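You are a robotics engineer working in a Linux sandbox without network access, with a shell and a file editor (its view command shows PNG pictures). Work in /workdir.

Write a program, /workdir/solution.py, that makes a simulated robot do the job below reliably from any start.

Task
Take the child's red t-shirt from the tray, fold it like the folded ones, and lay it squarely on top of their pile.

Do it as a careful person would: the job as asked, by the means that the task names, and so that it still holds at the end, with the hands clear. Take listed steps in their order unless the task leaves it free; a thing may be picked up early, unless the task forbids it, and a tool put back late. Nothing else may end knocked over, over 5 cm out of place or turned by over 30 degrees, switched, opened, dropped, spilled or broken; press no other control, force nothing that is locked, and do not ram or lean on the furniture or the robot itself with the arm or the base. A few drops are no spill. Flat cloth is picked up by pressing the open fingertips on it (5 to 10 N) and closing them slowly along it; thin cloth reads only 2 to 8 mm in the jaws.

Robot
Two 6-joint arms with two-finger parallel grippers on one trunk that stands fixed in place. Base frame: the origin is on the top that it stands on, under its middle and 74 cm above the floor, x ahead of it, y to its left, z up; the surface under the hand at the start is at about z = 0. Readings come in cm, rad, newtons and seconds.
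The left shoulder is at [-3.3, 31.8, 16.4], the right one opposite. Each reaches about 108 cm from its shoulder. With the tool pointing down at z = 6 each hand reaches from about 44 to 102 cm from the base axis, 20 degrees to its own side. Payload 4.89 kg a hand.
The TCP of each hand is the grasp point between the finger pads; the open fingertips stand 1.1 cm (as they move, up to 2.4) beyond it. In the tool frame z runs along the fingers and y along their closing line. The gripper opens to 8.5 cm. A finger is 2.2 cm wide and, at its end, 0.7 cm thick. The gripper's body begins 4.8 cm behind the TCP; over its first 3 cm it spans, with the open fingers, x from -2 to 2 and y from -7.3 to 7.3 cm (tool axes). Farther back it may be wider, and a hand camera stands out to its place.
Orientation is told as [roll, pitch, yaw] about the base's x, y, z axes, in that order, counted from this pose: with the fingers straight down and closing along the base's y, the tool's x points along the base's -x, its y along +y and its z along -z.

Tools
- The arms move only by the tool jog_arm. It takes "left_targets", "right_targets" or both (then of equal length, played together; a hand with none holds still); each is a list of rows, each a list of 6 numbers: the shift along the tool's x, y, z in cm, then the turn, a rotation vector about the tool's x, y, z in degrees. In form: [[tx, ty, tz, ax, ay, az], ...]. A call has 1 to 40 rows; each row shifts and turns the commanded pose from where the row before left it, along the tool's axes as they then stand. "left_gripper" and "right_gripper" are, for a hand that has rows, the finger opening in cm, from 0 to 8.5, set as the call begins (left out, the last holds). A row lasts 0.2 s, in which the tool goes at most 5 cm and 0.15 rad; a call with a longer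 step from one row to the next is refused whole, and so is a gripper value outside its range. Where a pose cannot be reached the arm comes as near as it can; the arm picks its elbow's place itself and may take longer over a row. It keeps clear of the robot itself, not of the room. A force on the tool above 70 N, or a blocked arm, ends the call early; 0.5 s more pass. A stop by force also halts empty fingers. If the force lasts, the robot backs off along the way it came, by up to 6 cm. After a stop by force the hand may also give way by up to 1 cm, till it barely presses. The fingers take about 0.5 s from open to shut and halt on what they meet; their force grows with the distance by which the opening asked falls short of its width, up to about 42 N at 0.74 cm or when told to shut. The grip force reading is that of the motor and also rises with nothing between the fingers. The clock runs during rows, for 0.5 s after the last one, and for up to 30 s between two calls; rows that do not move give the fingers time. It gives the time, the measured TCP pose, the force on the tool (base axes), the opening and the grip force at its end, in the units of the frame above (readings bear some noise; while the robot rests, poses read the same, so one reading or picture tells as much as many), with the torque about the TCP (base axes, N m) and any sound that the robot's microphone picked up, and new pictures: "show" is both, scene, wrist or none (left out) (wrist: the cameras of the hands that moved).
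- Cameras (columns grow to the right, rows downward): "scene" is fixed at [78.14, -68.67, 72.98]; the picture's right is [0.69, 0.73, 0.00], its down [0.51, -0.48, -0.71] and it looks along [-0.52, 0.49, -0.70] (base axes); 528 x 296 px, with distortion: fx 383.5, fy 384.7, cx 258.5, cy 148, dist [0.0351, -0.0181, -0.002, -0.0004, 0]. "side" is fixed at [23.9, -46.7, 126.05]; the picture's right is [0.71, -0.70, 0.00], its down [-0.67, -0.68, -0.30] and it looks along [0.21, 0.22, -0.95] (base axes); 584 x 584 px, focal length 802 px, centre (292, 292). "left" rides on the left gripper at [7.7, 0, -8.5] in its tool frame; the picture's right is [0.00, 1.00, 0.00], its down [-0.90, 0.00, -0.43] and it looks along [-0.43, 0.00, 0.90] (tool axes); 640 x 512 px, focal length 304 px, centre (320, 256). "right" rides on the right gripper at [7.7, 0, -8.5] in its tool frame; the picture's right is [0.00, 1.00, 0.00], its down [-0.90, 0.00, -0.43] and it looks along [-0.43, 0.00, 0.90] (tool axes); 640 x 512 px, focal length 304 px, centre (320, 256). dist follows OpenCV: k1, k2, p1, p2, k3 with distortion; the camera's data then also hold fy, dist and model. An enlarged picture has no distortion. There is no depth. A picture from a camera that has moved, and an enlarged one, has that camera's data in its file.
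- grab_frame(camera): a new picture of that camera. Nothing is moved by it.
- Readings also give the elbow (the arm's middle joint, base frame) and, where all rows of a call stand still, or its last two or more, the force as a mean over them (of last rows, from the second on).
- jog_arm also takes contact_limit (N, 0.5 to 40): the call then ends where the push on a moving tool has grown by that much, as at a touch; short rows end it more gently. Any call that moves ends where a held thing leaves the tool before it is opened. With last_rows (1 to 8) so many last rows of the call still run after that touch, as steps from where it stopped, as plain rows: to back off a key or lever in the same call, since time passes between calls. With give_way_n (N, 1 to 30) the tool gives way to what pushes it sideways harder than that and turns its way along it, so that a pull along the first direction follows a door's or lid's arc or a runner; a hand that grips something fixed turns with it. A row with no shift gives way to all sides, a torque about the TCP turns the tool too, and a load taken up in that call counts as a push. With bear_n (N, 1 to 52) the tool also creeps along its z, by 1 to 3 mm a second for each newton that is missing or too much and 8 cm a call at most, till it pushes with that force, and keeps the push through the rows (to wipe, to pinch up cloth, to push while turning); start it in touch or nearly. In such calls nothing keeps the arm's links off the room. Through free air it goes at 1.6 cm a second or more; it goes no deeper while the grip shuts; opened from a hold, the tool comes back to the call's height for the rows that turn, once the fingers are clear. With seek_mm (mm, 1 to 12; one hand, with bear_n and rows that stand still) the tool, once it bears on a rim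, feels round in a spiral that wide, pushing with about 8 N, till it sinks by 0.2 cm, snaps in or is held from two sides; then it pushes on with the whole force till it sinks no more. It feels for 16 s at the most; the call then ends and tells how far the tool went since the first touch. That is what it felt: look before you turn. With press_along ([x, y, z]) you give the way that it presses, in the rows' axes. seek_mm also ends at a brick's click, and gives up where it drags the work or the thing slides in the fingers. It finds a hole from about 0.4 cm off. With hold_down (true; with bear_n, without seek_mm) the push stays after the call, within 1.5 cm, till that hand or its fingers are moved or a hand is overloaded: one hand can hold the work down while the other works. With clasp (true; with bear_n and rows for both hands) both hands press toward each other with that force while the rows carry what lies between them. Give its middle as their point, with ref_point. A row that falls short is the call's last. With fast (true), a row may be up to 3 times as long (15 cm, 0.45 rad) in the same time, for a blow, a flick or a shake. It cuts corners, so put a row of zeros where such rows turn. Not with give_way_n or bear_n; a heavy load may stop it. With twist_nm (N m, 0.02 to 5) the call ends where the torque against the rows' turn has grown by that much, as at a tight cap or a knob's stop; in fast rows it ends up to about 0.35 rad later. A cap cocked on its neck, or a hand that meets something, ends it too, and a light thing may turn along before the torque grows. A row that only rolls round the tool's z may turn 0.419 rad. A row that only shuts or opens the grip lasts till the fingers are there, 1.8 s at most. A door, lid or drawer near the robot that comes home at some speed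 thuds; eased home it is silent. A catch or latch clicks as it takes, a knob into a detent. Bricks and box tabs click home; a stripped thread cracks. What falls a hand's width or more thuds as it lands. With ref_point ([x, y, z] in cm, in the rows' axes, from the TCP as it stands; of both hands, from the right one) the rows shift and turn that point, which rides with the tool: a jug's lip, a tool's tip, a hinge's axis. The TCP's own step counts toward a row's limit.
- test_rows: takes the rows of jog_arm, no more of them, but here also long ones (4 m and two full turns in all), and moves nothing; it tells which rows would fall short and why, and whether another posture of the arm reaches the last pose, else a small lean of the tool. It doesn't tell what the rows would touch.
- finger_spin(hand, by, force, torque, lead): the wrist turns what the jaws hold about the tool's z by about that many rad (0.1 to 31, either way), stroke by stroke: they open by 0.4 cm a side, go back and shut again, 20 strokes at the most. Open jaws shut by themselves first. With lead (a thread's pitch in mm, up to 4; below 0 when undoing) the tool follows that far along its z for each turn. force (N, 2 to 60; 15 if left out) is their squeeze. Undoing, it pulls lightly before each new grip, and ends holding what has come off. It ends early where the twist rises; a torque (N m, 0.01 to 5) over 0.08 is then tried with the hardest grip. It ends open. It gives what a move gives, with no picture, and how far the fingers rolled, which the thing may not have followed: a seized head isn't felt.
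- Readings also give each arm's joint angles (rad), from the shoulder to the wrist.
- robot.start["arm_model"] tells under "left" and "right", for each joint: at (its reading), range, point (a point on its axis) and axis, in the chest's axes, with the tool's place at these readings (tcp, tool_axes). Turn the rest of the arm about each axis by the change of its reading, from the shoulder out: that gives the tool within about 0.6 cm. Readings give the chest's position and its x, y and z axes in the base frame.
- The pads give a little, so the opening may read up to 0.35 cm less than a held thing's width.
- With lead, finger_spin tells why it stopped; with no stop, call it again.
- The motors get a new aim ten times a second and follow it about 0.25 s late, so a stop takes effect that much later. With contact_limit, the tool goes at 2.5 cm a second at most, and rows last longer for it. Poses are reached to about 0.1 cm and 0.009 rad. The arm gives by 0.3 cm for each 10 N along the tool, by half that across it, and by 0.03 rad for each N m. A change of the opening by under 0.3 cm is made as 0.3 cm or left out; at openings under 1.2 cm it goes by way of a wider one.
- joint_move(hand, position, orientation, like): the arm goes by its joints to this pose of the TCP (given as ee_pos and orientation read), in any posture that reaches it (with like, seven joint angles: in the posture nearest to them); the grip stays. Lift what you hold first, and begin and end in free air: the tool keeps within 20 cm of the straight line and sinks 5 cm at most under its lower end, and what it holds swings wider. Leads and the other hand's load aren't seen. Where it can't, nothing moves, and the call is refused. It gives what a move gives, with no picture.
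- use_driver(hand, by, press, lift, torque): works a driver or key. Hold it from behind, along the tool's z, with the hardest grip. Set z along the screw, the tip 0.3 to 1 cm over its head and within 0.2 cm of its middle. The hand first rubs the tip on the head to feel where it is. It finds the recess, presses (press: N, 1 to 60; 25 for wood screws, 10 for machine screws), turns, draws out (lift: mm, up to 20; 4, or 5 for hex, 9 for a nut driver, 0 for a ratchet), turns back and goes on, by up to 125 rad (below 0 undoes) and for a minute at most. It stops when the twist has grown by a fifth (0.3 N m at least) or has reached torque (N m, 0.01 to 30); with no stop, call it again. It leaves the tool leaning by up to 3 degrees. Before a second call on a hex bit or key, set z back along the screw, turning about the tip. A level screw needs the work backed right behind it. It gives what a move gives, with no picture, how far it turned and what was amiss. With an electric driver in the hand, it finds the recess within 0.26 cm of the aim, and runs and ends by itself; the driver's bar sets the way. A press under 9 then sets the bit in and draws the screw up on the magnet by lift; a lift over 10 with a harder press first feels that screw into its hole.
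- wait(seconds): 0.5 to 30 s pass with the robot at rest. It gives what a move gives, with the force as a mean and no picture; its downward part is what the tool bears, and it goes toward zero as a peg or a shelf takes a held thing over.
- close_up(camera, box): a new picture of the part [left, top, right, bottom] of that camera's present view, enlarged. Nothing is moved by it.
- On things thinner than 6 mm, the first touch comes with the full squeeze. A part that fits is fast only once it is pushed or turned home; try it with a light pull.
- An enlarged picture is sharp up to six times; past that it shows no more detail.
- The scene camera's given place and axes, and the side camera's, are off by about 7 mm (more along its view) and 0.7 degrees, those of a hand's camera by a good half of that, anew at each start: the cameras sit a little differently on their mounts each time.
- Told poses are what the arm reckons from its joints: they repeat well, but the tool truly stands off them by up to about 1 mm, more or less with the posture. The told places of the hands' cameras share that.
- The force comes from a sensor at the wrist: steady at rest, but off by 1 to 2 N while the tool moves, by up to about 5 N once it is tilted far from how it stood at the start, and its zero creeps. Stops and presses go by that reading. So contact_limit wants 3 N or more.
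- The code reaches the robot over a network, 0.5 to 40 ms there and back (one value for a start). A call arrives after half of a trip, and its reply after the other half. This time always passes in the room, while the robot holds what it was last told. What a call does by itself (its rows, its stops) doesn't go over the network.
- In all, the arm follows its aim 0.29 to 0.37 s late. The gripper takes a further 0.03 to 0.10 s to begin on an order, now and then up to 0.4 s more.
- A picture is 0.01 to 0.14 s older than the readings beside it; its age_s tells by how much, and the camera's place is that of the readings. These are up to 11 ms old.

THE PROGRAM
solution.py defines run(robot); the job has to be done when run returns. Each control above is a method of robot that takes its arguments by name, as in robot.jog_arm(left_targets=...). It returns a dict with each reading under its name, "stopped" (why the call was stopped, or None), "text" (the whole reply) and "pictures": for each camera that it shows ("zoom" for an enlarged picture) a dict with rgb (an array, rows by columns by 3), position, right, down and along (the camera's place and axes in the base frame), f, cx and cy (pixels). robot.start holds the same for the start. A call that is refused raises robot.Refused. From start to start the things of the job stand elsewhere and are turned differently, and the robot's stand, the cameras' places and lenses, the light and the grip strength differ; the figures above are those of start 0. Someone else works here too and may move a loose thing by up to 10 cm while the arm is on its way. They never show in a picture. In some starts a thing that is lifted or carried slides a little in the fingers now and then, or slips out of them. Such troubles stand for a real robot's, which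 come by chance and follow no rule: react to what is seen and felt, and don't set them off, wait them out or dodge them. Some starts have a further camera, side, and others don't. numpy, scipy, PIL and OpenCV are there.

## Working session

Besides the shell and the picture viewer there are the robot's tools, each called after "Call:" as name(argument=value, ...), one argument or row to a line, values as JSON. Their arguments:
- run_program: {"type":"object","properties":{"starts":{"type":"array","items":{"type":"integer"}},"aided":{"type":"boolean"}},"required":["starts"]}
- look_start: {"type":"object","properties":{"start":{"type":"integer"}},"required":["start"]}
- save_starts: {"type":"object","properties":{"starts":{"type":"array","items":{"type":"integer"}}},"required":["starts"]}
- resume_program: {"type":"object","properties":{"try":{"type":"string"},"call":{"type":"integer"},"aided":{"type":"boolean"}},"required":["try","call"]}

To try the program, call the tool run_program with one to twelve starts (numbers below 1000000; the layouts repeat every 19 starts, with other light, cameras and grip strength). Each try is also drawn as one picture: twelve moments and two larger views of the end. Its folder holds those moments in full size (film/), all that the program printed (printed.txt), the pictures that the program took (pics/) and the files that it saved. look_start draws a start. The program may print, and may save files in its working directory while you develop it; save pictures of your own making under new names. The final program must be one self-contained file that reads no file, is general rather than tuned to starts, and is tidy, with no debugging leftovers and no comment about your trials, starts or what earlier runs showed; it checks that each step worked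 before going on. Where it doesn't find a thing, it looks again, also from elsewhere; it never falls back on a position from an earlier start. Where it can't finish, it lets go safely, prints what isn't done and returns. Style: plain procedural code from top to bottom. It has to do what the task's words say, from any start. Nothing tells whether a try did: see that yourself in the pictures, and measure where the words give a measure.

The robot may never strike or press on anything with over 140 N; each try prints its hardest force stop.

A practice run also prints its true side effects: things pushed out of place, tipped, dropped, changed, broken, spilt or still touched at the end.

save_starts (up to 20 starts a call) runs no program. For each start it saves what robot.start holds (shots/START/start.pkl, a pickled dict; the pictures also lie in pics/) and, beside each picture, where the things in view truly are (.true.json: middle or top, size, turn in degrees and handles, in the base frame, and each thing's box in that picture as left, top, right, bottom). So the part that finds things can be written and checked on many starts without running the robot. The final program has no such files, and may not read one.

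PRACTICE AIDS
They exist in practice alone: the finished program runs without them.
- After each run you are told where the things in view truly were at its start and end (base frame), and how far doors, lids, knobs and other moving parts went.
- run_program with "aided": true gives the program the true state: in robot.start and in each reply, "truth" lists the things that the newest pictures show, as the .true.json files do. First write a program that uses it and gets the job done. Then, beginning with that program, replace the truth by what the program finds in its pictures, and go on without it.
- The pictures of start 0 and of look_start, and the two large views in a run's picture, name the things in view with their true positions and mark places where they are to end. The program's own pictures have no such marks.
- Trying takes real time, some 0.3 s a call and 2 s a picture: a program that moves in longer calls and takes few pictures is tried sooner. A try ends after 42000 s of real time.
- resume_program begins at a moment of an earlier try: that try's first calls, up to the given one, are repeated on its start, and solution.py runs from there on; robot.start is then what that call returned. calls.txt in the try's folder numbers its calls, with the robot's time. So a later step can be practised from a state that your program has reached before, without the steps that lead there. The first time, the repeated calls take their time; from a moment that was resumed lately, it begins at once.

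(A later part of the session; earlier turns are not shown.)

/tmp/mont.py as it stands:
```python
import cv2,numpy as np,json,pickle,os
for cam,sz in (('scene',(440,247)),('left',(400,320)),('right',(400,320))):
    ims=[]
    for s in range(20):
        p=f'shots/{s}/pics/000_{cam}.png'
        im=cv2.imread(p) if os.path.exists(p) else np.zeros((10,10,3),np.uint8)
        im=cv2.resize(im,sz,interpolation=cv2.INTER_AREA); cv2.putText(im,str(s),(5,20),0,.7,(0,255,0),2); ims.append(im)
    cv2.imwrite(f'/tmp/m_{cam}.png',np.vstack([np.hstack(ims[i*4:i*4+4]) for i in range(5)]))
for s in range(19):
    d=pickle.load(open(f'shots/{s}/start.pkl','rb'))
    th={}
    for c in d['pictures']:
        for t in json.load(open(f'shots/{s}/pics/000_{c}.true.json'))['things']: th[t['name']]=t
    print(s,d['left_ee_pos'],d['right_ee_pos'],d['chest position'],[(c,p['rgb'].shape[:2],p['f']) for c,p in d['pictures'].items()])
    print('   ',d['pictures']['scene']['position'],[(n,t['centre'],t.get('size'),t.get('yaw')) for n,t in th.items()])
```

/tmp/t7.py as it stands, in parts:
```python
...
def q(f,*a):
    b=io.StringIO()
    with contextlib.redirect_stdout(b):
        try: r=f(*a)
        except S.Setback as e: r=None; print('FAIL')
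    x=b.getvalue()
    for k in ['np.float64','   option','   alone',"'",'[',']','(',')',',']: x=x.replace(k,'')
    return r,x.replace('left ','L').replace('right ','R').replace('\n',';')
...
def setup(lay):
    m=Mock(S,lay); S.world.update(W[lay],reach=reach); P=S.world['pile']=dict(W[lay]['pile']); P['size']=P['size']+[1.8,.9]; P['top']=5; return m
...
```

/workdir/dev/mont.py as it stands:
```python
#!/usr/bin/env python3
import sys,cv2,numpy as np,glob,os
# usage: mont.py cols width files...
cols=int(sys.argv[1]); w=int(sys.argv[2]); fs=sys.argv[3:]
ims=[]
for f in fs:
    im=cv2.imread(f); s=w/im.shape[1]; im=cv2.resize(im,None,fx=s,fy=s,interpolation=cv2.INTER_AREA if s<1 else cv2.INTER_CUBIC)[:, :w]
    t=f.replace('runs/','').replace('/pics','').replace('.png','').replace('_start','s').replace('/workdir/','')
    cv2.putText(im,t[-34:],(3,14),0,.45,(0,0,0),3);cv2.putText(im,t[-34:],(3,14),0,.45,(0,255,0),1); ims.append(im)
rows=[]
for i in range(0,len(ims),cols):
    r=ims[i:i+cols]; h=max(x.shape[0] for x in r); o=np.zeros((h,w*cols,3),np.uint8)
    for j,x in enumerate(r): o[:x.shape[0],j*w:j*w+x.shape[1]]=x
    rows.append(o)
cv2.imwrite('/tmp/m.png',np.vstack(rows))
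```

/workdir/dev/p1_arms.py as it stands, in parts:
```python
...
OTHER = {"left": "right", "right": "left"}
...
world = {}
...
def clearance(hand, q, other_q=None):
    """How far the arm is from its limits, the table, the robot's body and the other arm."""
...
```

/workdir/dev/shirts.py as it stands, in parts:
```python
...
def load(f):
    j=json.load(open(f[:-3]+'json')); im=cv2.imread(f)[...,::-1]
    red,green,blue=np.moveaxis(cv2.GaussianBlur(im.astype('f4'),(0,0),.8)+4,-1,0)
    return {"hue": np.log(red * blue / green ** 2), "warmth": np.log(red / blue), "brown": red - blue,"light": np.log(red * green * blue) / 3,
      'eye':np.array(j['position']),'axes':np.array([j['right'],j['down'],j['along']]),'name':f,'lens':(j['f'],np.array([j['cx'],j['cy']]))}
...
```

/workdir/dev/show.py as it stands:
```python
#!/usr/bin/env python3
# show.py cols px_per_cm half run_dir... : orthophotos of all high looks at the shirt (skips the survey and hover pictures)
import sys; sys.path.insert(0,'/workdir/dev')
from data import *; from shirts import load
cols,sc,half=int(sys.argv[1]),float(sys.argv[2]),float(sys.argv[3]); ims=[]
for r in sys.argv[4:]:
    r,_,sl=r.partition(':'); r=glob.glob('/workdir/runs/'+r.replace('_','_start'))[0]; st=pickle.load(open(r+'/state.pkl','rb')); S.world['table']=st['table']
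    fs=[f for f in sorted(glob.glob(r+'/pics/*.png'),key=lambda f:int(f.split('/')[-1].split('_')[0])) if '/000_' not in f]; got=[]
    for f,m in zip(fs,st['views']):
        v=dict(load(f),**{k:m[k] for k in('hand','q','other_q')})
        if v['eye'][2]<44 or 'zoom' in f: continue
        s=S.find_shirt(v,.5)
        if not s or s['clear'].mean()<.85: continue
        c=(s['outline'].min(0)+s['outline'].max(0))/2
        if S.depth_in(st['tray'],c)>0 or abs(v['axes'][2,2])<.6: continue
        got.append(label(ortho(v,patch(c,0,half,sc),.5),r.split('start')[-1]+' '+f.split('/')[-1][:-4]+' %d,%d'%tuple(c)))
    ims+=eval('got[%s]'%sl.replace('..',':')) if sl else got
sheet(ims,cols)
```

```bash
cd /workdir; for s in 418 427 423 424; do echo == $s; grep -v "option\|folding\|apart" runs/018_start$s/log.txt | sed 's/np.float64//g' | cut -c1-260; done; echo; grep -v "option\|folding\|apart" runs/018_start420/log.txt | head -5; cat runs/018_start433/log.txt | tail -3
```

```text
== 418
 17.4   23 pass sleeves 1 [[50.4, -28.8], [59.0, -46.8]] sleeves 1 [48. 14.] 70
 37.5   37    hover left [0.6 3.7 7.1]
 37.5   38    hover right [0.9 1.1 1.2]
 46.0  124    pinch [('left', 0.4, [50.5, -28.8, 3.0], 0), ('right', 0.44, [59.1, -46.9, 3.0], 1)]
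 62.9  358 pass hem 1 [[51.7, -13.2], [26.5, -2.3]] hem -1 [22. -8.] -165
 77.3  370    hover left [0.6 0.9 1.2]
 89.3  492    pinch [('left', 0.44, [26.5, -2.3, 2.6], 0), ('right', 0.33, [51.8, -13.2, 2.6], 0)]
103.4  600    flat? [44.1 32.5] [3.8 4. ] [-1.4 -1.9] 1.0 1387.0
103.4  601    neck [41, 23, 12, 13, 23, 32, 42, 66, 110, 81, 47, 39, 44, 40, 36, 32, 24, 25, 28, 34, 36, 30, 27, 30, 30, 26, 29, 37, 39, 31, 30, 38, 43, 38, 30, 29]
103.4  601 fold [ 52.2 -18.5] [47.3 -0.1] ['left'] 1.0
112.2  608    hover left [0.5 0.5 0.6]
117.5  643    pinch [('left', 0.48, [52.3, -18.5, 2.7], 0)]
125.9  726    sides 1 sleeve -13.3/8.1 -20.0/8.1 -20.1/8.0 -16.0/8.3 -16.1/9.5 -15.9/12.6 -15.9/13.1 v 0.5 43.9
125.9  726 fold [ 28.1 -19.1] [ 24.9 -11.2] ['left'] 1.2
128.8  729    hover left [0.1 0.2 0.4]
138.7  816    pinch [('left', 0.35, [28.2, -19.1, 2.6], 0)]
146.5  866    sides 1 hem -13.5/8.1 -20.0/8.1 -19.8/8.2 -16.1/8.6 -15.9/8.4 -15.9/8.1 -15.9/7.8 v 0.3 44.2
146.5  867 fold [44.1 16.8] [46.5 -2.2] ['left'] 1.0
150.4  870    hover left [0.6 0.8 0.9]
157.0  922    pinch [('left', 0.44, [44.2, 16.8, 2.8], 1)]
165.2  997    sides -1 sleeve -7.1/8.1 -8.3/8.1 -9.3/8.2 -10.6/8.5 -11.7/8.4 -14.2/8.1 -16.0/7.9 v 0.4 44.0
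165.2  997 fold [19.6  6.3] [22.3 -3.3] ['left'] 1.2
171.1 1002    hover left [0.7 0.8 0.9]
176.8 1036    pinch [('left', 0.24, [19.6, 6.2, 2.6], 0)]
183.8 1078    sides -1 hem -7.0/8.0 -8.2/8.0 -9.4/8.2 -10.3/8.6 -10.2/8.4 -10.0/8.2 -9.5/8.0 v -0.0 44.2
183.8 1079 fold [22.1 -6.9] [56.6  1.1] ['left'] 0.5
187.2 1082    hover left [0.6 0.7 0.8]
193.6 1123    pinch [('left', 0.35, [22.3, -6.9, 2.7], 1)]
203.0 1209    cross [20.  17.5] -3.5/8.0 -6.0/8.7 -6.9/8.7 -9.0/8.9 -10.5/8.9 -10.3/9.2 -9.6/8.8 v -12.9 10.2
205.9 1215 carry [53.5 36.4] [22.3  18.15] -6.0 ['left'] 0.0
212.0 1221    hover left [0.2 0.3 0.4]
219.3 1320    pinch [('left', 0.92, [43.0, -0.8, 3.6], 1)]
235.8 1559    result -5.5/4.5 -6.7/9.9 -7.9/11.0 -8.6/11.8 -9.3/11.8 -9.7/11.4 -7.5/9.6 v -13.5 7.3
== 427
 17.1   70 pass sleeves 1 [[43.9, -31.0], [57.2, -45.8]] sleeves 1 [70. -2.] 0
 59.6  100    hover left [0.9 3.8 7.3]
 59.6  101    hover right [1.2 1.7 3.3]
 69.3  237    pinch [('left', 0.48, [44.0, -31.0, 3.3], 0), ('right', 0.43, [57.7, -46.2, 3.0], 15)]
 87.8  528 pass hem 1 [[48.0, -10.9], [51.3, 14.7]] hem -1 [20.  6.] 165
101.9  538    hover left [0.6 0.8 1. ]
114.2  649    pinch [('left', 0.52, [51.2, 14.6, 2.8], 0), ('right', 0.48, [48.1, -10.7, 2.7], 0)]
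126.0  745    flat? [43.8 32.5] [3.4 3.8] [-2.7 -1.9] 1.1 1370.625
126.0  746    neck [38, 32, 39, 52, 39, 41, 50, 103, 101, 49, 35, 37, 40, 34, 28, 26, 30, 27, 33, 43, 42, 28, 27, 34, 36, 32, 26, 39, 39, 27, 29, 40, 36, 33, 34, 32]
126.0  746 fold [ 43.9 -17.8] [48.4  0.5] ['left'] 1.0
135.1  754    hover left [0.4 0.5 0.6]
140.7  799    pinch [('left', 0.36, [44.0, -17.8, 2.8], 0)]
149.2  878    sides 1 sleeve -13.3/7.3 -19.2/7.3 -20.0/7.2 -16.0/7.5 -15.8/10.8 -15.4/14.7 -14.5/10.1 v 0.2 43.8
149.2  878 fold [21.1 -8.6] [21.3  0.7] ['left'] 1.2
152.1  881    hover left [0.2 0.7 0.7]
157.7  913    pinch [('left', 0.28, [21.1, -8.6, 2.7], 0)]
165.7  965    sides 1 hem -13.4/7.4 -19.3/7.4 -19.7/7.7 -16.0/7.7 -15.8/8.3 -15.0/8.5 -13.9/8.4 v -0.1 44.4
165.7  965 fold [50.1 17.6] [44.8  0.1] ['left'] 1.0
169.7  969    hover left [0.2 0.3 1.1]
175.5 1010    pinch [('left', 0.28, [50.2, 17.4, 2.8], 0)]
184.1 1086    sides -1 sleeve -8.0/7.3 -8.3/7.5 -8.6/7.6 -8.9/7.6 -10.7/8.3 -12.7/8.6 -15.0/8.6 v 0.1 43.4
184.1 1087 fold [24.8 17.9] [22.8  9.6] ['left'] 1.2
186.8 1089    hover left [0.3 0.3 0.5]
192.6 1128    pinch [('left', 0.28, [24.9, 17.8, 2.7], 1)]
200.4 1178    sides -1 hem -7.9/7.3 -8.3/7.6 -8.5/7.8 -9.0/7.8 -8.9/8.3 -8.1/8.5 -6.8/8.2 v -0.2 44.8
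200.4 1179 fold [19.8  6.7] [54.6 -0.7] ['left'] 0.5
206.2 1183    hover left [0.2 0.3 0.3]
212.0 1217    pinch [('left', 0.41, [19.9, 6.7, 2.9], 0)]
221.6 1308    cross [20. 17.] -6.4/8.0 -8.0/7.9 -8.5/8.7 -8.7/8.8 -8.7/8.6 -8.8/8.5 -8.2/8.4 v -11.4 10.1
224.4 1315 carry [51.8 35.1] [22.8  18.65] 5.0 ['left'] 0.0
230.3 1319    hover left [0.2 0.4 1.2]
237.6 1412    pinch [('left', 1.2, [40.7, 2.6, 3.6], 0)]
254.5 1677    result -7.5/5.5 -7.8/6.3 -8.3/7.5 -8.4/8.7 -8.4/8.9 -8.2/9.1 -8.2/8.7 v -11.6 11.1
== 423
 18.0   36 pass sleeves 1 [[57.6, -26.3], [77.1, -31.6]] sleeves 1 [ 50. -22.] -45
 46.0   56    hover left [0.5 3.1 6. ]
 46.0   57    hover right [1.  1.3 2.7]
 58.9  236    pinch [('left', 0.49, [57.6, -26.3, 3.1], 0), ('right', 0.49, [77.7, -31.8, 3.0], 15)]
 81.4  528 pass hem 1 [[24.3, -12.8], [44.9, 5.2]] hem 1 [52. -2.] 40
115.1  551    hover left [0.2 0.4 0.8]
124.9  611    pinch [('left', 0.34, [24.4, -12.8, 2.6], 0), ('right', 0.46, [45.2, 4.7, 2.8], 15)]
142.8  777    flat? [44.5 33.5] [4.6 2.1] [-2.9 -2.4] 0.8 1421.1875
142.8  778    neck [35, 17, 11, 60, 60, 51, 48, 79, 96, 66, 43, 40, 43, 43, 32, 28, 26, 22, 25, 31, 30, 30, 31, 31, 30, 27, 32, 38, 42, 39, 34, 40, 46, 46, 42, 38]
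142.8  778 fold [20.4 -5.1] [ 33.9 -21.8] ['left'] 1.0
151.3  786    hover left [0.4 0.4 0.6]
158.0  833    pinch [('left', 0.49, [20.4, -5.1, 2.8], 1)]
166.4  916    sides 1 sleeve -12.9/7.7 -18.9/7.9 -18.8/7.7 -16.3/7.9 -16.5/10.2 -16.6/13.6 -16.0/10.9 v 0.8 43.9
166.4  917 fold [40.5  4. ] [48.1 -1.3] ['left'] 1.2
169.4  919    hover left [0.1 0.2 0.2]
175.3  955    pinch [('left', 0.3, [40.6, 4.0, 2.6], 0)]
182.7 1001    sides 1 hem -13.1/7.8 -18.8/7.9 -18.8/7.7 -16.2/8.1 -16.2/8.2 -16.4/7.7 -15.7/8.1 v 0.9 44.0
182.7 1002 fold [ 40.7 -34.5] [ 30.4 -22.8] ['left'] 1.0
194.4 1011    hover left [0.2 0.3 0.3]
200.0 1052    pinch [('left', 0.46, [40.6, -34.6, 2.8], 0)]
207.9 1116    sides -1 sleeve -8.1/7.8 -8.6/7.9 -8.8/7.8 -9.5/8.1 -12.7/8.0 -15.3/7.9 -15.8/7.9 v 0.4 43.8
207.9 1116 fold [ 60.5 -14.9] [52.7 -5.6] ['left'] 1.2
211.5 1120    hover left [0.3 0.6 0.8]
217.1 1140    pinch [('left', 0.34, [60.6, -15.0, 5.1], 1)]
225.6 1186    sides -1 hem -8.1/7.7 -8.5/7.8 -9.0/7.8 -1.2/8.0 -1.5/8.1 -1.7/8.0 -2.1/8.0 v 0.3 43.7
225.6 1187 fold [49.4 -0.1] [ 25.2 -24.4] ['left'] 4.9
230.7 1191    hover left [0.3 1.7 1.9]
241.0 1303    pinch [('left', 0.8, [49.4, -0.2, 2.9], 0)]
251.9 1420    cross [20.5 16.5] -7.6/8.0 -8.1/8.2 -8.2/8.2 -8.3/8.1 -8.5/8.1 -3.1/7.7 -2.9/0.3 v -11.1 12.9
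254.7 1426 carry [20.9 15.7] [22.3 18.4] 67.0 ['right'] 3.3
268.9 1437    hover right [0.6 0.8 0.9]
277.4 1567    pinch [('right', 1.48, [36.4, -16.8, 3.6], 0)]
299.9 1902    result -7.4/6.1 -8.0/10.2 -8.3/10.0 -8.9/6.9 -9.5/5.4 -6.6/3.7 -5.8/0.1 v -14.6 9.8
== 424
 31.4   96 pass sleeves 1 [[26.1, 1.4], [45.4, -2.4]] relay -1 [-32.  14.] -100
 76.6  127    hover left [0.4 0.5 0.7]
 86.4  250    pinch [('left', 0.44, [26.1, 1.4, 3.0], 0), ('right', 0.35, [45.4, -2.4, 3.1], 0)]
106.0  537 pass sleeves 1 [[-53.2, 17.5], [-11.0, 9.4]] sleeves -1 [-56.  30.] 135
133.5  558    hover left [0.1 0.1 0.4]
142.8  642    pinch [('left', 0.53, [-11.0, 9.4, 2.6], 1), ('right', 0.35, [-53.3, 17.6, 2.5], 0)]
157.7  824 pass hem 1 [[-30.9, 17.9], [-52.7, 1.1]] hem 1 [-14.  10.] -10
182.6  843    hover left [0.2 0.2 0.4]
190.9  903    pinch [('left', 0.35, [-30.9, 17.8, 2.6], 0), ('right', 0.29, [-52.7, 1.2, 2.7], 0)]
205.8 1052    flat? [43.2 32. ] [4.  4.6] [-3.1 -1. ] 0.6 1371.4375
205.8 1053    neck [35, 53, 99, 69, 40, 38, 88, 120, 87, 50, 29, 35, 46, 48, 38, 33, 37, 29, 41, 51, 39, 34, 37, 39, 32, 30, 44, 47, 39, 37, 45, 50, 41, 39, 28, 34]
205.8 1053 fold [-39.6  34.4] [-43.3  15.7] ['left'] 1.0
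222.5 1067    hover left [0.1 0.2 0.3]
228.2 1106    pinch [('left', 0.35, [-39.7, 34.4, 2.7], 0)]
236.6 1176    sides 1 sleeve -14.3/7.5 -20.5/7.6 -16.4/7.5 -15.8/7.5 -15.9/9.4 -15.9/12.6 -16.1/12.2 v 0.1 42.9
236.6 1176 fold [-15.6  24.4] [-16.1  16.2] ['left'] 1.7
239.5 1179    hover left [0.1 0.3 0.4]
245.3 1213    pinch [('left', 0.24, [-15.7, 24.2, 2.6], 1)]
253.3 1271    sides 1 hem -14.6/7.7 -20.6/7.6 -15.9/7.6 -15.9/7.7 -15.8/8.4 -15.8/8.2 -15.9/7.7 v 0.1 43.4
253.3 1272 fold [-45.7  -1.9] [-41.7  16.9] ['left'] 1.0
261.0 1278    hover left [0.2 0.3 0.4]
266.6 1321    pinch [('left', 0.4, [-45.8, -1.8, 2.8], 0)]
275.1 1413    sides -1 sleeve -8.7/7.5 -9.0/7.5 -9.2/7.5 -9.5/7.7 -12.5/8.3 -15.0/8.3 -11.8/7.8 v 0.1 43.2
275.1 1413 fold [-20.8  -1.2] [-17.2   8.9] ['left'] 39.6
282.8 1419    hover left [0.1 0.3 0.3]
289.5 1450    pinch [('left', 0.29, [-21.9, -0.9, 2.8], 30)]
298.1 1506    sides -1 hem -8.6/7.5 -8.9/7.7 -8.9/7.9 -8.3/7.8 -7.9/8.2 -7.9/7.7 -7.8/6.9 v 0.2 44.0
298.1 1507 fold [-14.7  11.3] [-47.6  16.5] ['left'] 0.5
303.7 1512    hover left [0.2 0.2 0.4]
310.3 1560    pinch [('left', 0.4, [-14.8, 11.2, 2.7], 1)]
319.7 1637    cross [20.5 17. ] -6.6/8.4 -7.8/8.4 -8.0/8.5 -8.3/8.6 -9.2/8.5 -9.9/8.6 -8.8/6.0 v -11.4 11.0
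323.5 1642 carry [-21.8  46.7] [22.55 18.15] 25.0 ['left'] 0.6
328.5 1646    hover left [0.2 0.4 0.7]
334.9 1699    pinch [('left', 0.88, [-35.0, 13.8, 3.5], 0)]
352.7 1922    result -7.6/3.7 -8.1/5.3 -7.8/6.6 -7.5/7.7 -7.8/8.8 -8.1/10.3 -8.3/9.9 v -13.6 6.6

 30.9   97 pass sleeves 1 [[26.3, 1.8], [45.3, -4.8]] relay -1 [-32.  14.] -100
 73.3  128    hover left [0.7 4.1 6.7]
 73.3  129    hover right [0.8 2.2 2.8]
 73.3  129 The shirt is not where it was.
 75.7  175 pass sleeves 1 [[26.7, 1.3], [45.6, -5.5]] relay -1 [-32.  14.] -100
 17.2   68    option 20.2 sleeves 1 [ 36. -20.] -35 dp 34.1
 17.2   68 pass sleeves 1 [[34.1, -41.6], [38.2, -60.9]] sleeves 1 [ 54. -18.] -5
 47.6   90 The shirt is not folded on the pile: the left arm has no clear way.
```

View /workdir/runs/018_start427/film.png

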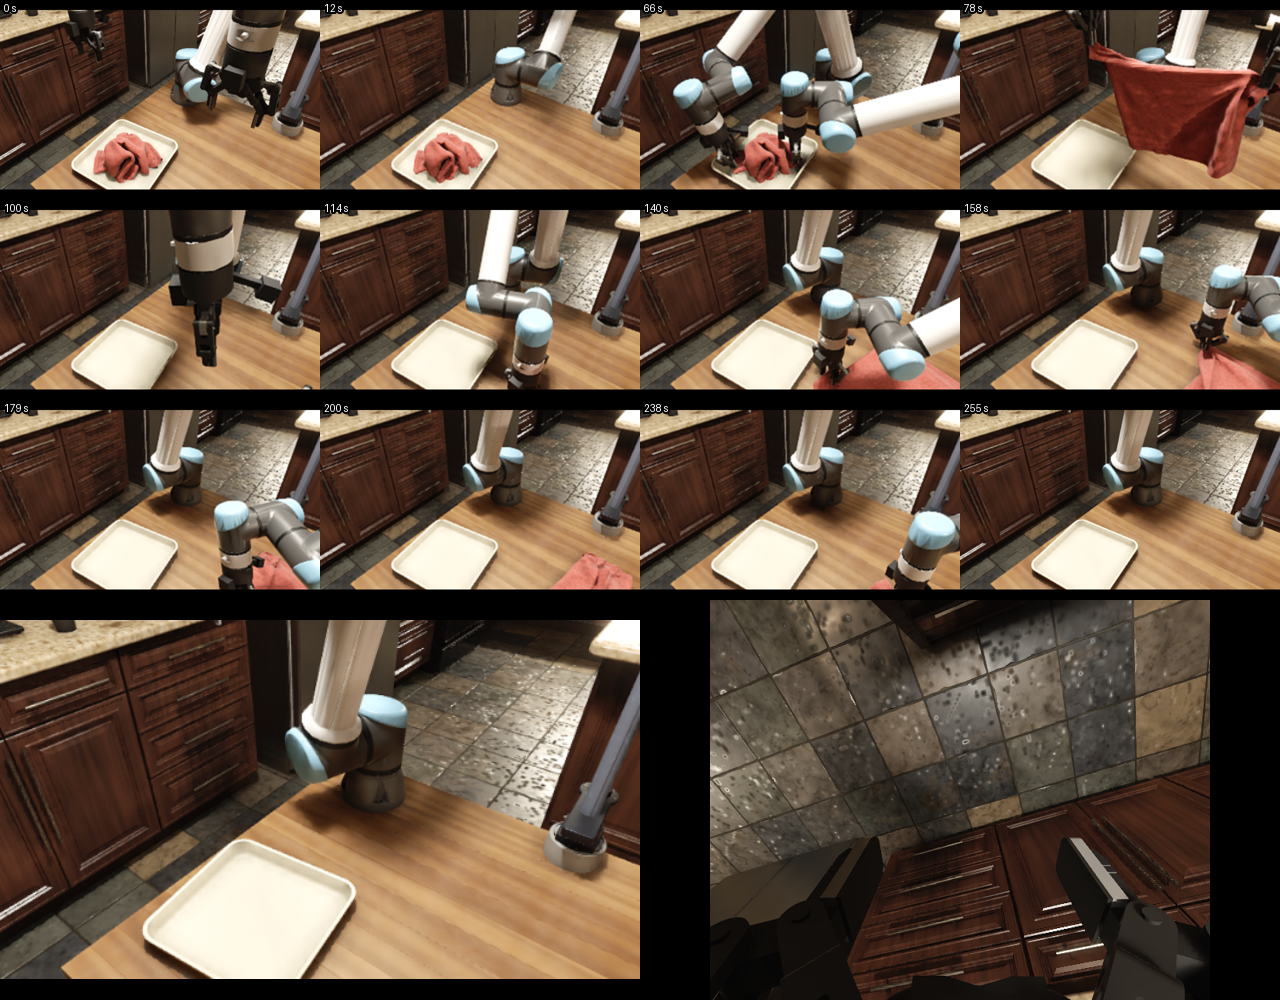

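```bash
cd /workdir; python dev/show.py 8 3.4 29 018_418 018_427 018_423 018_424; ls runs/018_start418/pics | grep png | tr '\n' ' '
```

```text
000_left.png 000_right.png 000_scene.png 000_side.png 003_right.png 005_left.png 008_left.png 010_right.png 016_left.png 017_right.png 037_right.png 041_left.png 055_left.png 056_zoom.png 061_left.png 072_left.png 074_left.png 085_left.png 088_left.png 098_left.png 101_left.png 111_left.png 113_left.png 124_left.png 126_left.png 128_left.png 136_left.png 141_left.png 142_zoom.png 
```

View /tmp/m.png

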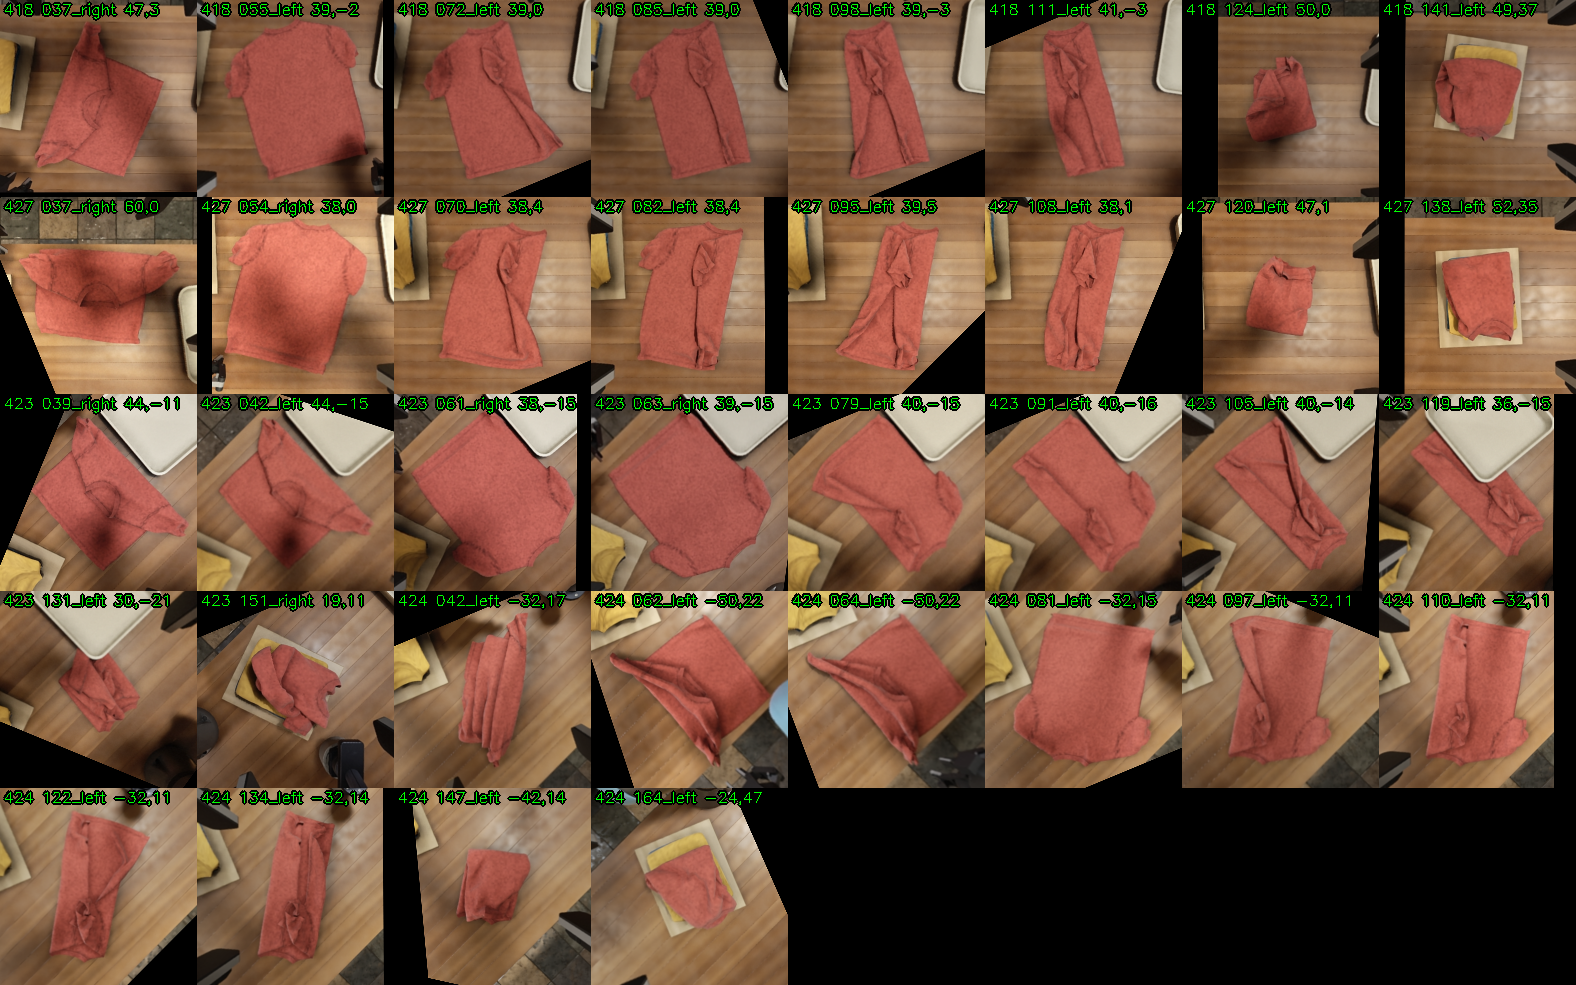

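```bash
cd /workdir; python dev/show.py 4 8 25 018_418:-3.. 018_427:-3.. 018_424:-3.. 018_423:-3..; cp /tmp/m.png /tmp/m1.png; python dev/mont.py 4 400 $(for s in 418 427 424 423; do ls runs/018_start$s/pics/*.png | sort | tail -3 | head -1; done) $(for s in 418 427 424 423; do ls runs/018_start$s/pics/*.png | sort | tail -1; done)
```

```text
(no output)
```

View /tmp/m1.png

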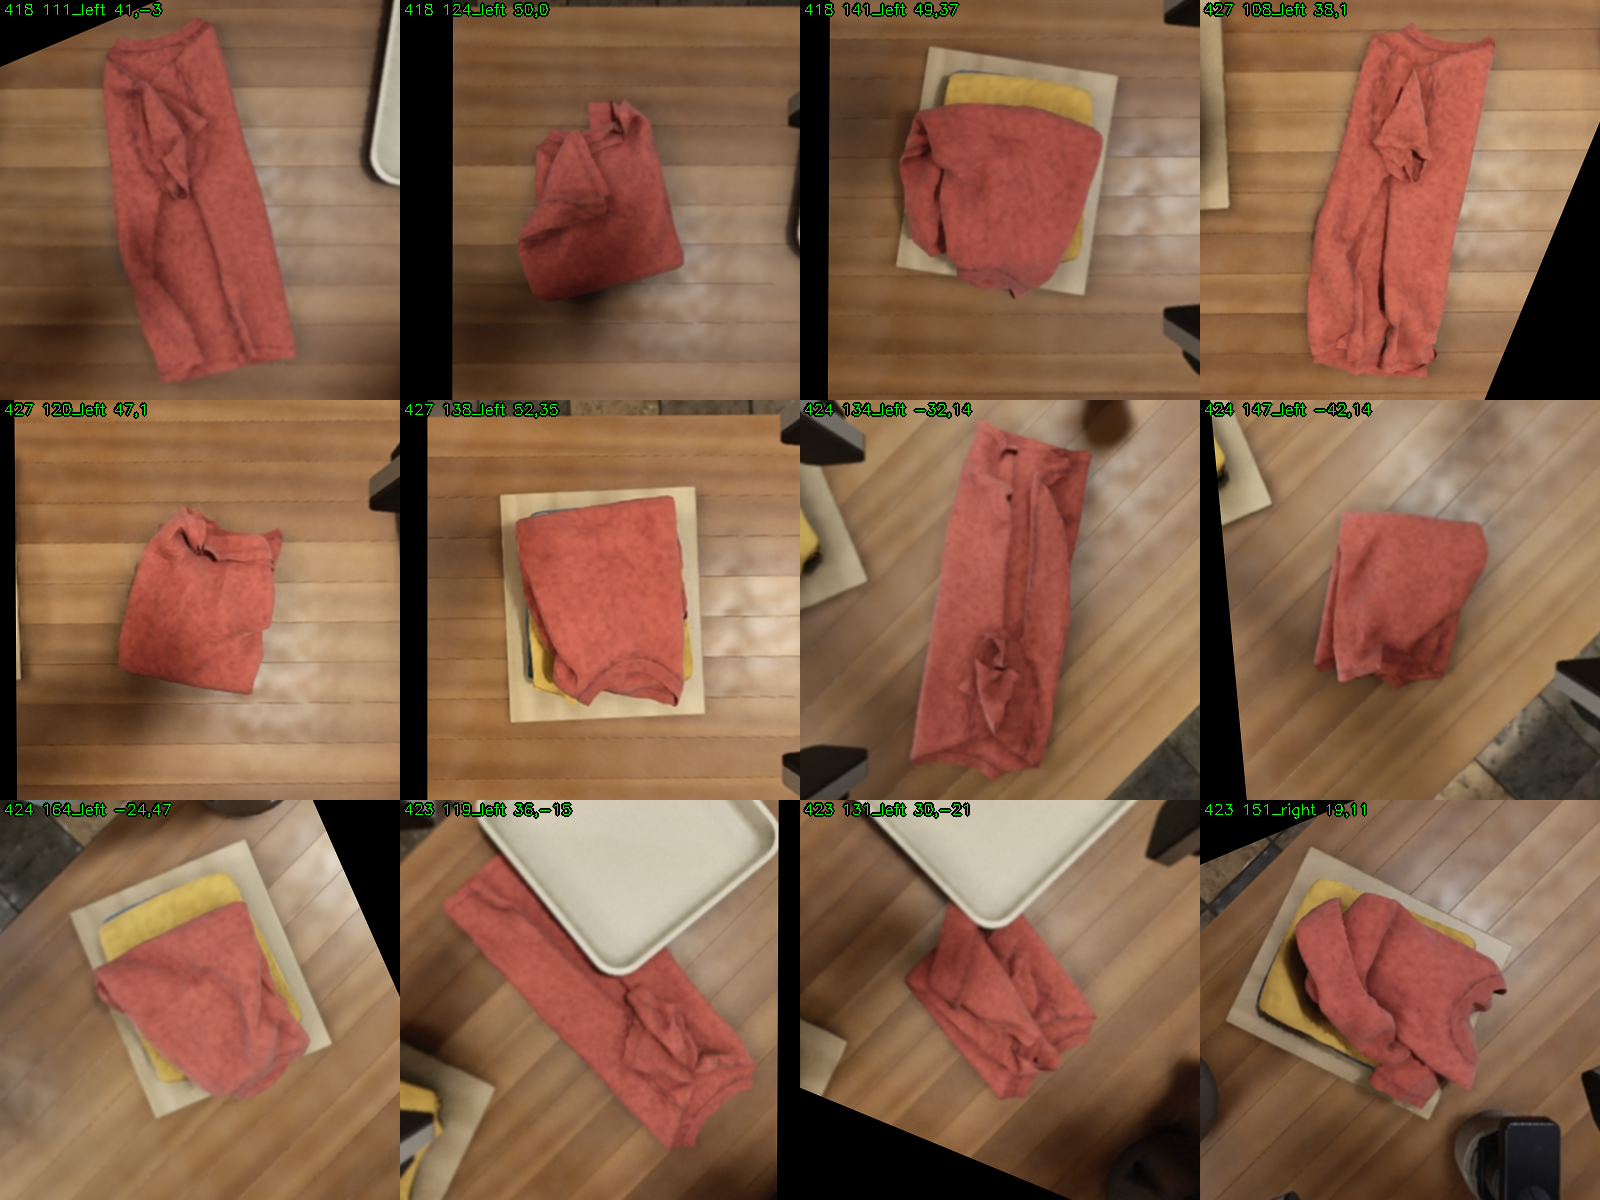

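View /tmp/m.png

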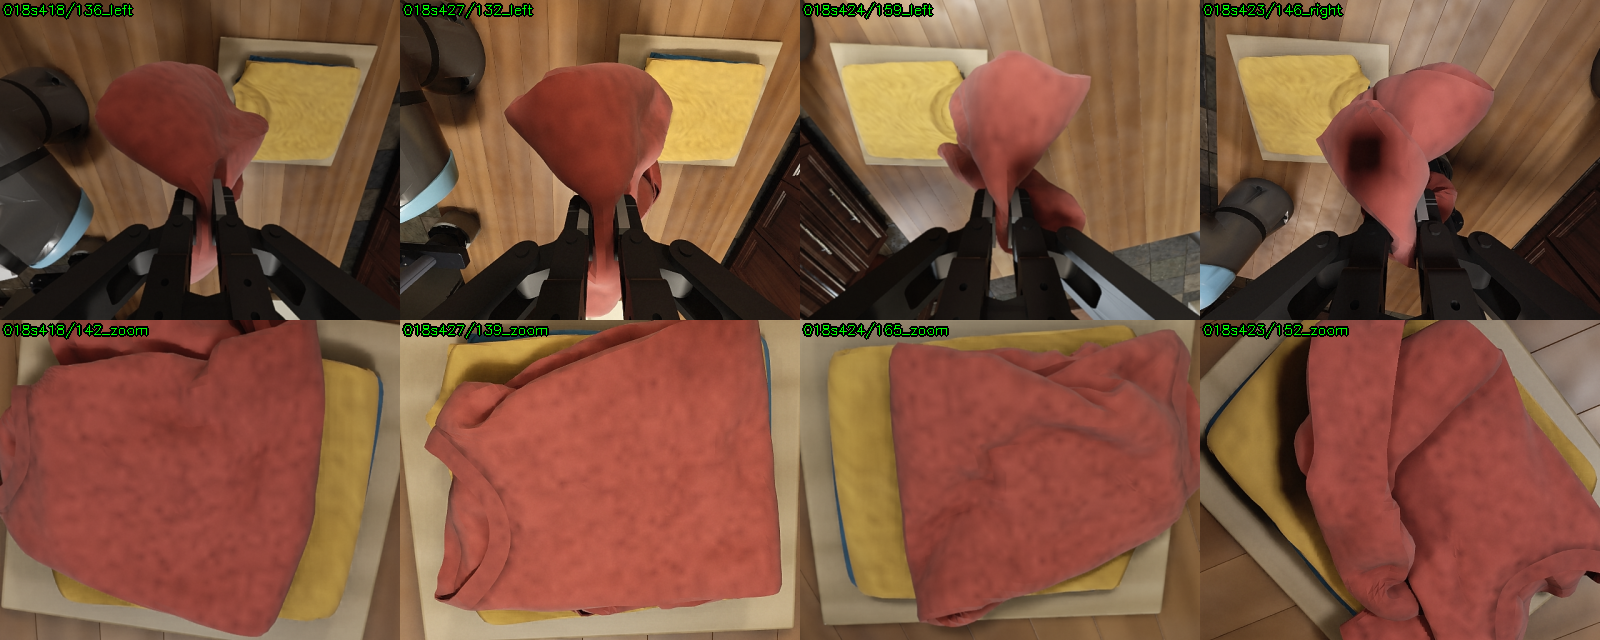

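```bash
cd /workdir
cat runs/018_start433/calls.txt | cut -c1-200; cat dev/mock.py; cd /tmp; cat > t9.py <<'EOF'
from t7 import *
np.set_printoptions(precision=2,suppress=True,linewidth=150)
m=setup(15); st=pickle.load(open('/workdir/runs/018_start433/state.pkl','rb')); S.world.update({k:st[k] for k in('table','tray','pile')})
v=st['views'][-1]; print(v['hand'],v['q'],v['other_q'])
r,x=q(S.plan_pass,'sleeves',np.array([[34.1, -41.6], [38.2, -60.9]]),42,1); w=r[0]
print(w['left'][:6],w['right'][:6]); print([S.clearance(h,w[h][:8],w[S.OTHER[h]][:8]) for h in S.HANDS], S.clearance('left',w['left'][0],S.PARKED),S.clearance('right',w['right'][0],S.PARKED))
pickle.dump((v,w),open('/tmp/w.pkl','wb'))
EOF
OMP_NUM_THREADS=1 python t9.py
```

```text
1 7.2 s jog_arm
2 7.2 s grab_frame
3 12.2 s jog_arm
4 12.2 s grab_frame
5 14.5 s jog_arm
6 14.6 s grab_frame
7 17.2 s jog_arm
8 17.3 s grab_frame
9 47.6 s jog_arm
"""Kinematic stand-in for the robot, to test planning offline."""
import pickle,numpy as np
from scipy.spatial.transform import Rotation as Rot
class Mock:
    class Refused(Exception): pass
    def __init__(s,S,layout):
        s.S=S; s.start=pickle.load(open(f'/workdir/shots/{layout}/start.pkl','rb')); s.r=dict(s.start); s.log=[]; s.worst=99
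        S.world.clear(); S.world.update(robot=s,reading=s.start)
        s.P={h:S.pose(h) for h in S.HANDS}; s.q={h:S.joints_for(h,*s.P[h]) for h in S.HANDS}
    def jog_arm(s,**k):
        S=s.S; r=dict(s.r); n=max(len(k.get(h+'_targets',[])) for h in S.HANDS); assert 1<=n<=40
        for i in range(n):
            for h in S.HANDS:
                if h+'_targets' in k:
                    row=np.array(k[h+'_targets'][i]); p,R=s.P[h]; assert np.linalg.norm(row[:3])<=5 and np.linalg.norm(np.radians(row[3:]))<=.15
                    s.P[h]=(p+R@row[:3],R@Rot.from_rotvec(np.radians(row[3:])).as_matrix()); q=S.joints_for(h,*s.P[h])
                    if not np.abs(q-s.q[h]).max()<.6: print('MOCK jump',h,s.q[h].round(2),q.round(2))
                    s.q[h]=q
            c=min(S.clearance(h,s.q[h],s.q[S.OTHER[h]]) for h in S.HANDS); s.worst=min(s.worst,c)
            if c<-.5: print('MOCK clearance',round(float(c),1),[s.P[h][0].round() for h in S.HANDS])
            s.log.append({h:s.q[h] for h in S.HANDS})
        for h in S.HANDS:
            r[h+'_ee_pos']=s.P[h][0].tolist(); r[h+'_orientation']=Rot.from_matrix(s.P[h][1]@S.TOOL_DOWN).as_euler('xyz').tolist(); r[h+'_joint angles']=np.insert(s.q[h],2,0).tolist()
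            if h+'_gripper' in k: r[h+'_opening']=max(k[h+'_gripper'],.3)
        r['time_s']=round(r['time_s']+.2*n+.5,1); r['stopped']=None; r['text']=''; s.r=r; return r
    def grab_frame(s,camera):
        eye,ax=s.S.camera_pose(*s.P[camera])
        return {'pictures':{camera:dict(rgb=np.zeros((512,640,3),'u1'),position=eye,right=ax[0],down=ax[1],along=ax[2])}}
right [-0.42 -0.53  1.95  1.5   1.75 -2.  ] [ 0.42 -0.5   1.96  1.65  1.65 -2.73]
[[ 1.07  0.84  0.87  1.96  1.5  -0.28]
 [ 1.09  1.11  0.37  1.48  1.57 -0.27]
 [ 1.02  1.17  0.36  1.44  1.32 -0.35]
 [ 1.07  0.93  1.02  2.2   1.5  -0.28]
 [ 1.07  0.97  1.04  2.26  1.5  -0.28]
 [ 1.05  0.94  0.99  2.15  1.43 -0.56]] [[-0.9  -0.27  2.23  1.96  1.57  0.47]
 [-1.1  -0.34  2.43  2.16  1.32  0.27]
 [-0.9  -0.15  2.37  2.22  1.57  0.47]
 [-0.9  -0.05  2.43  2.38  1.57  0.47]
 [-0.9   0.05  2.47  2.52  1.57  0.47]
 [-0.9  -0.07  2.42  2.36  1.57  0.47]]
[array([2.78, 1.86, 2.84, 1.05, 0.93, 2.54, 2.51, 3.46]), array([2.78, 1.86, 3.5 , 1.05, 0.93, 2.54, 3.06, 3.85])] -0.702086322507006 5.899999999999999
```

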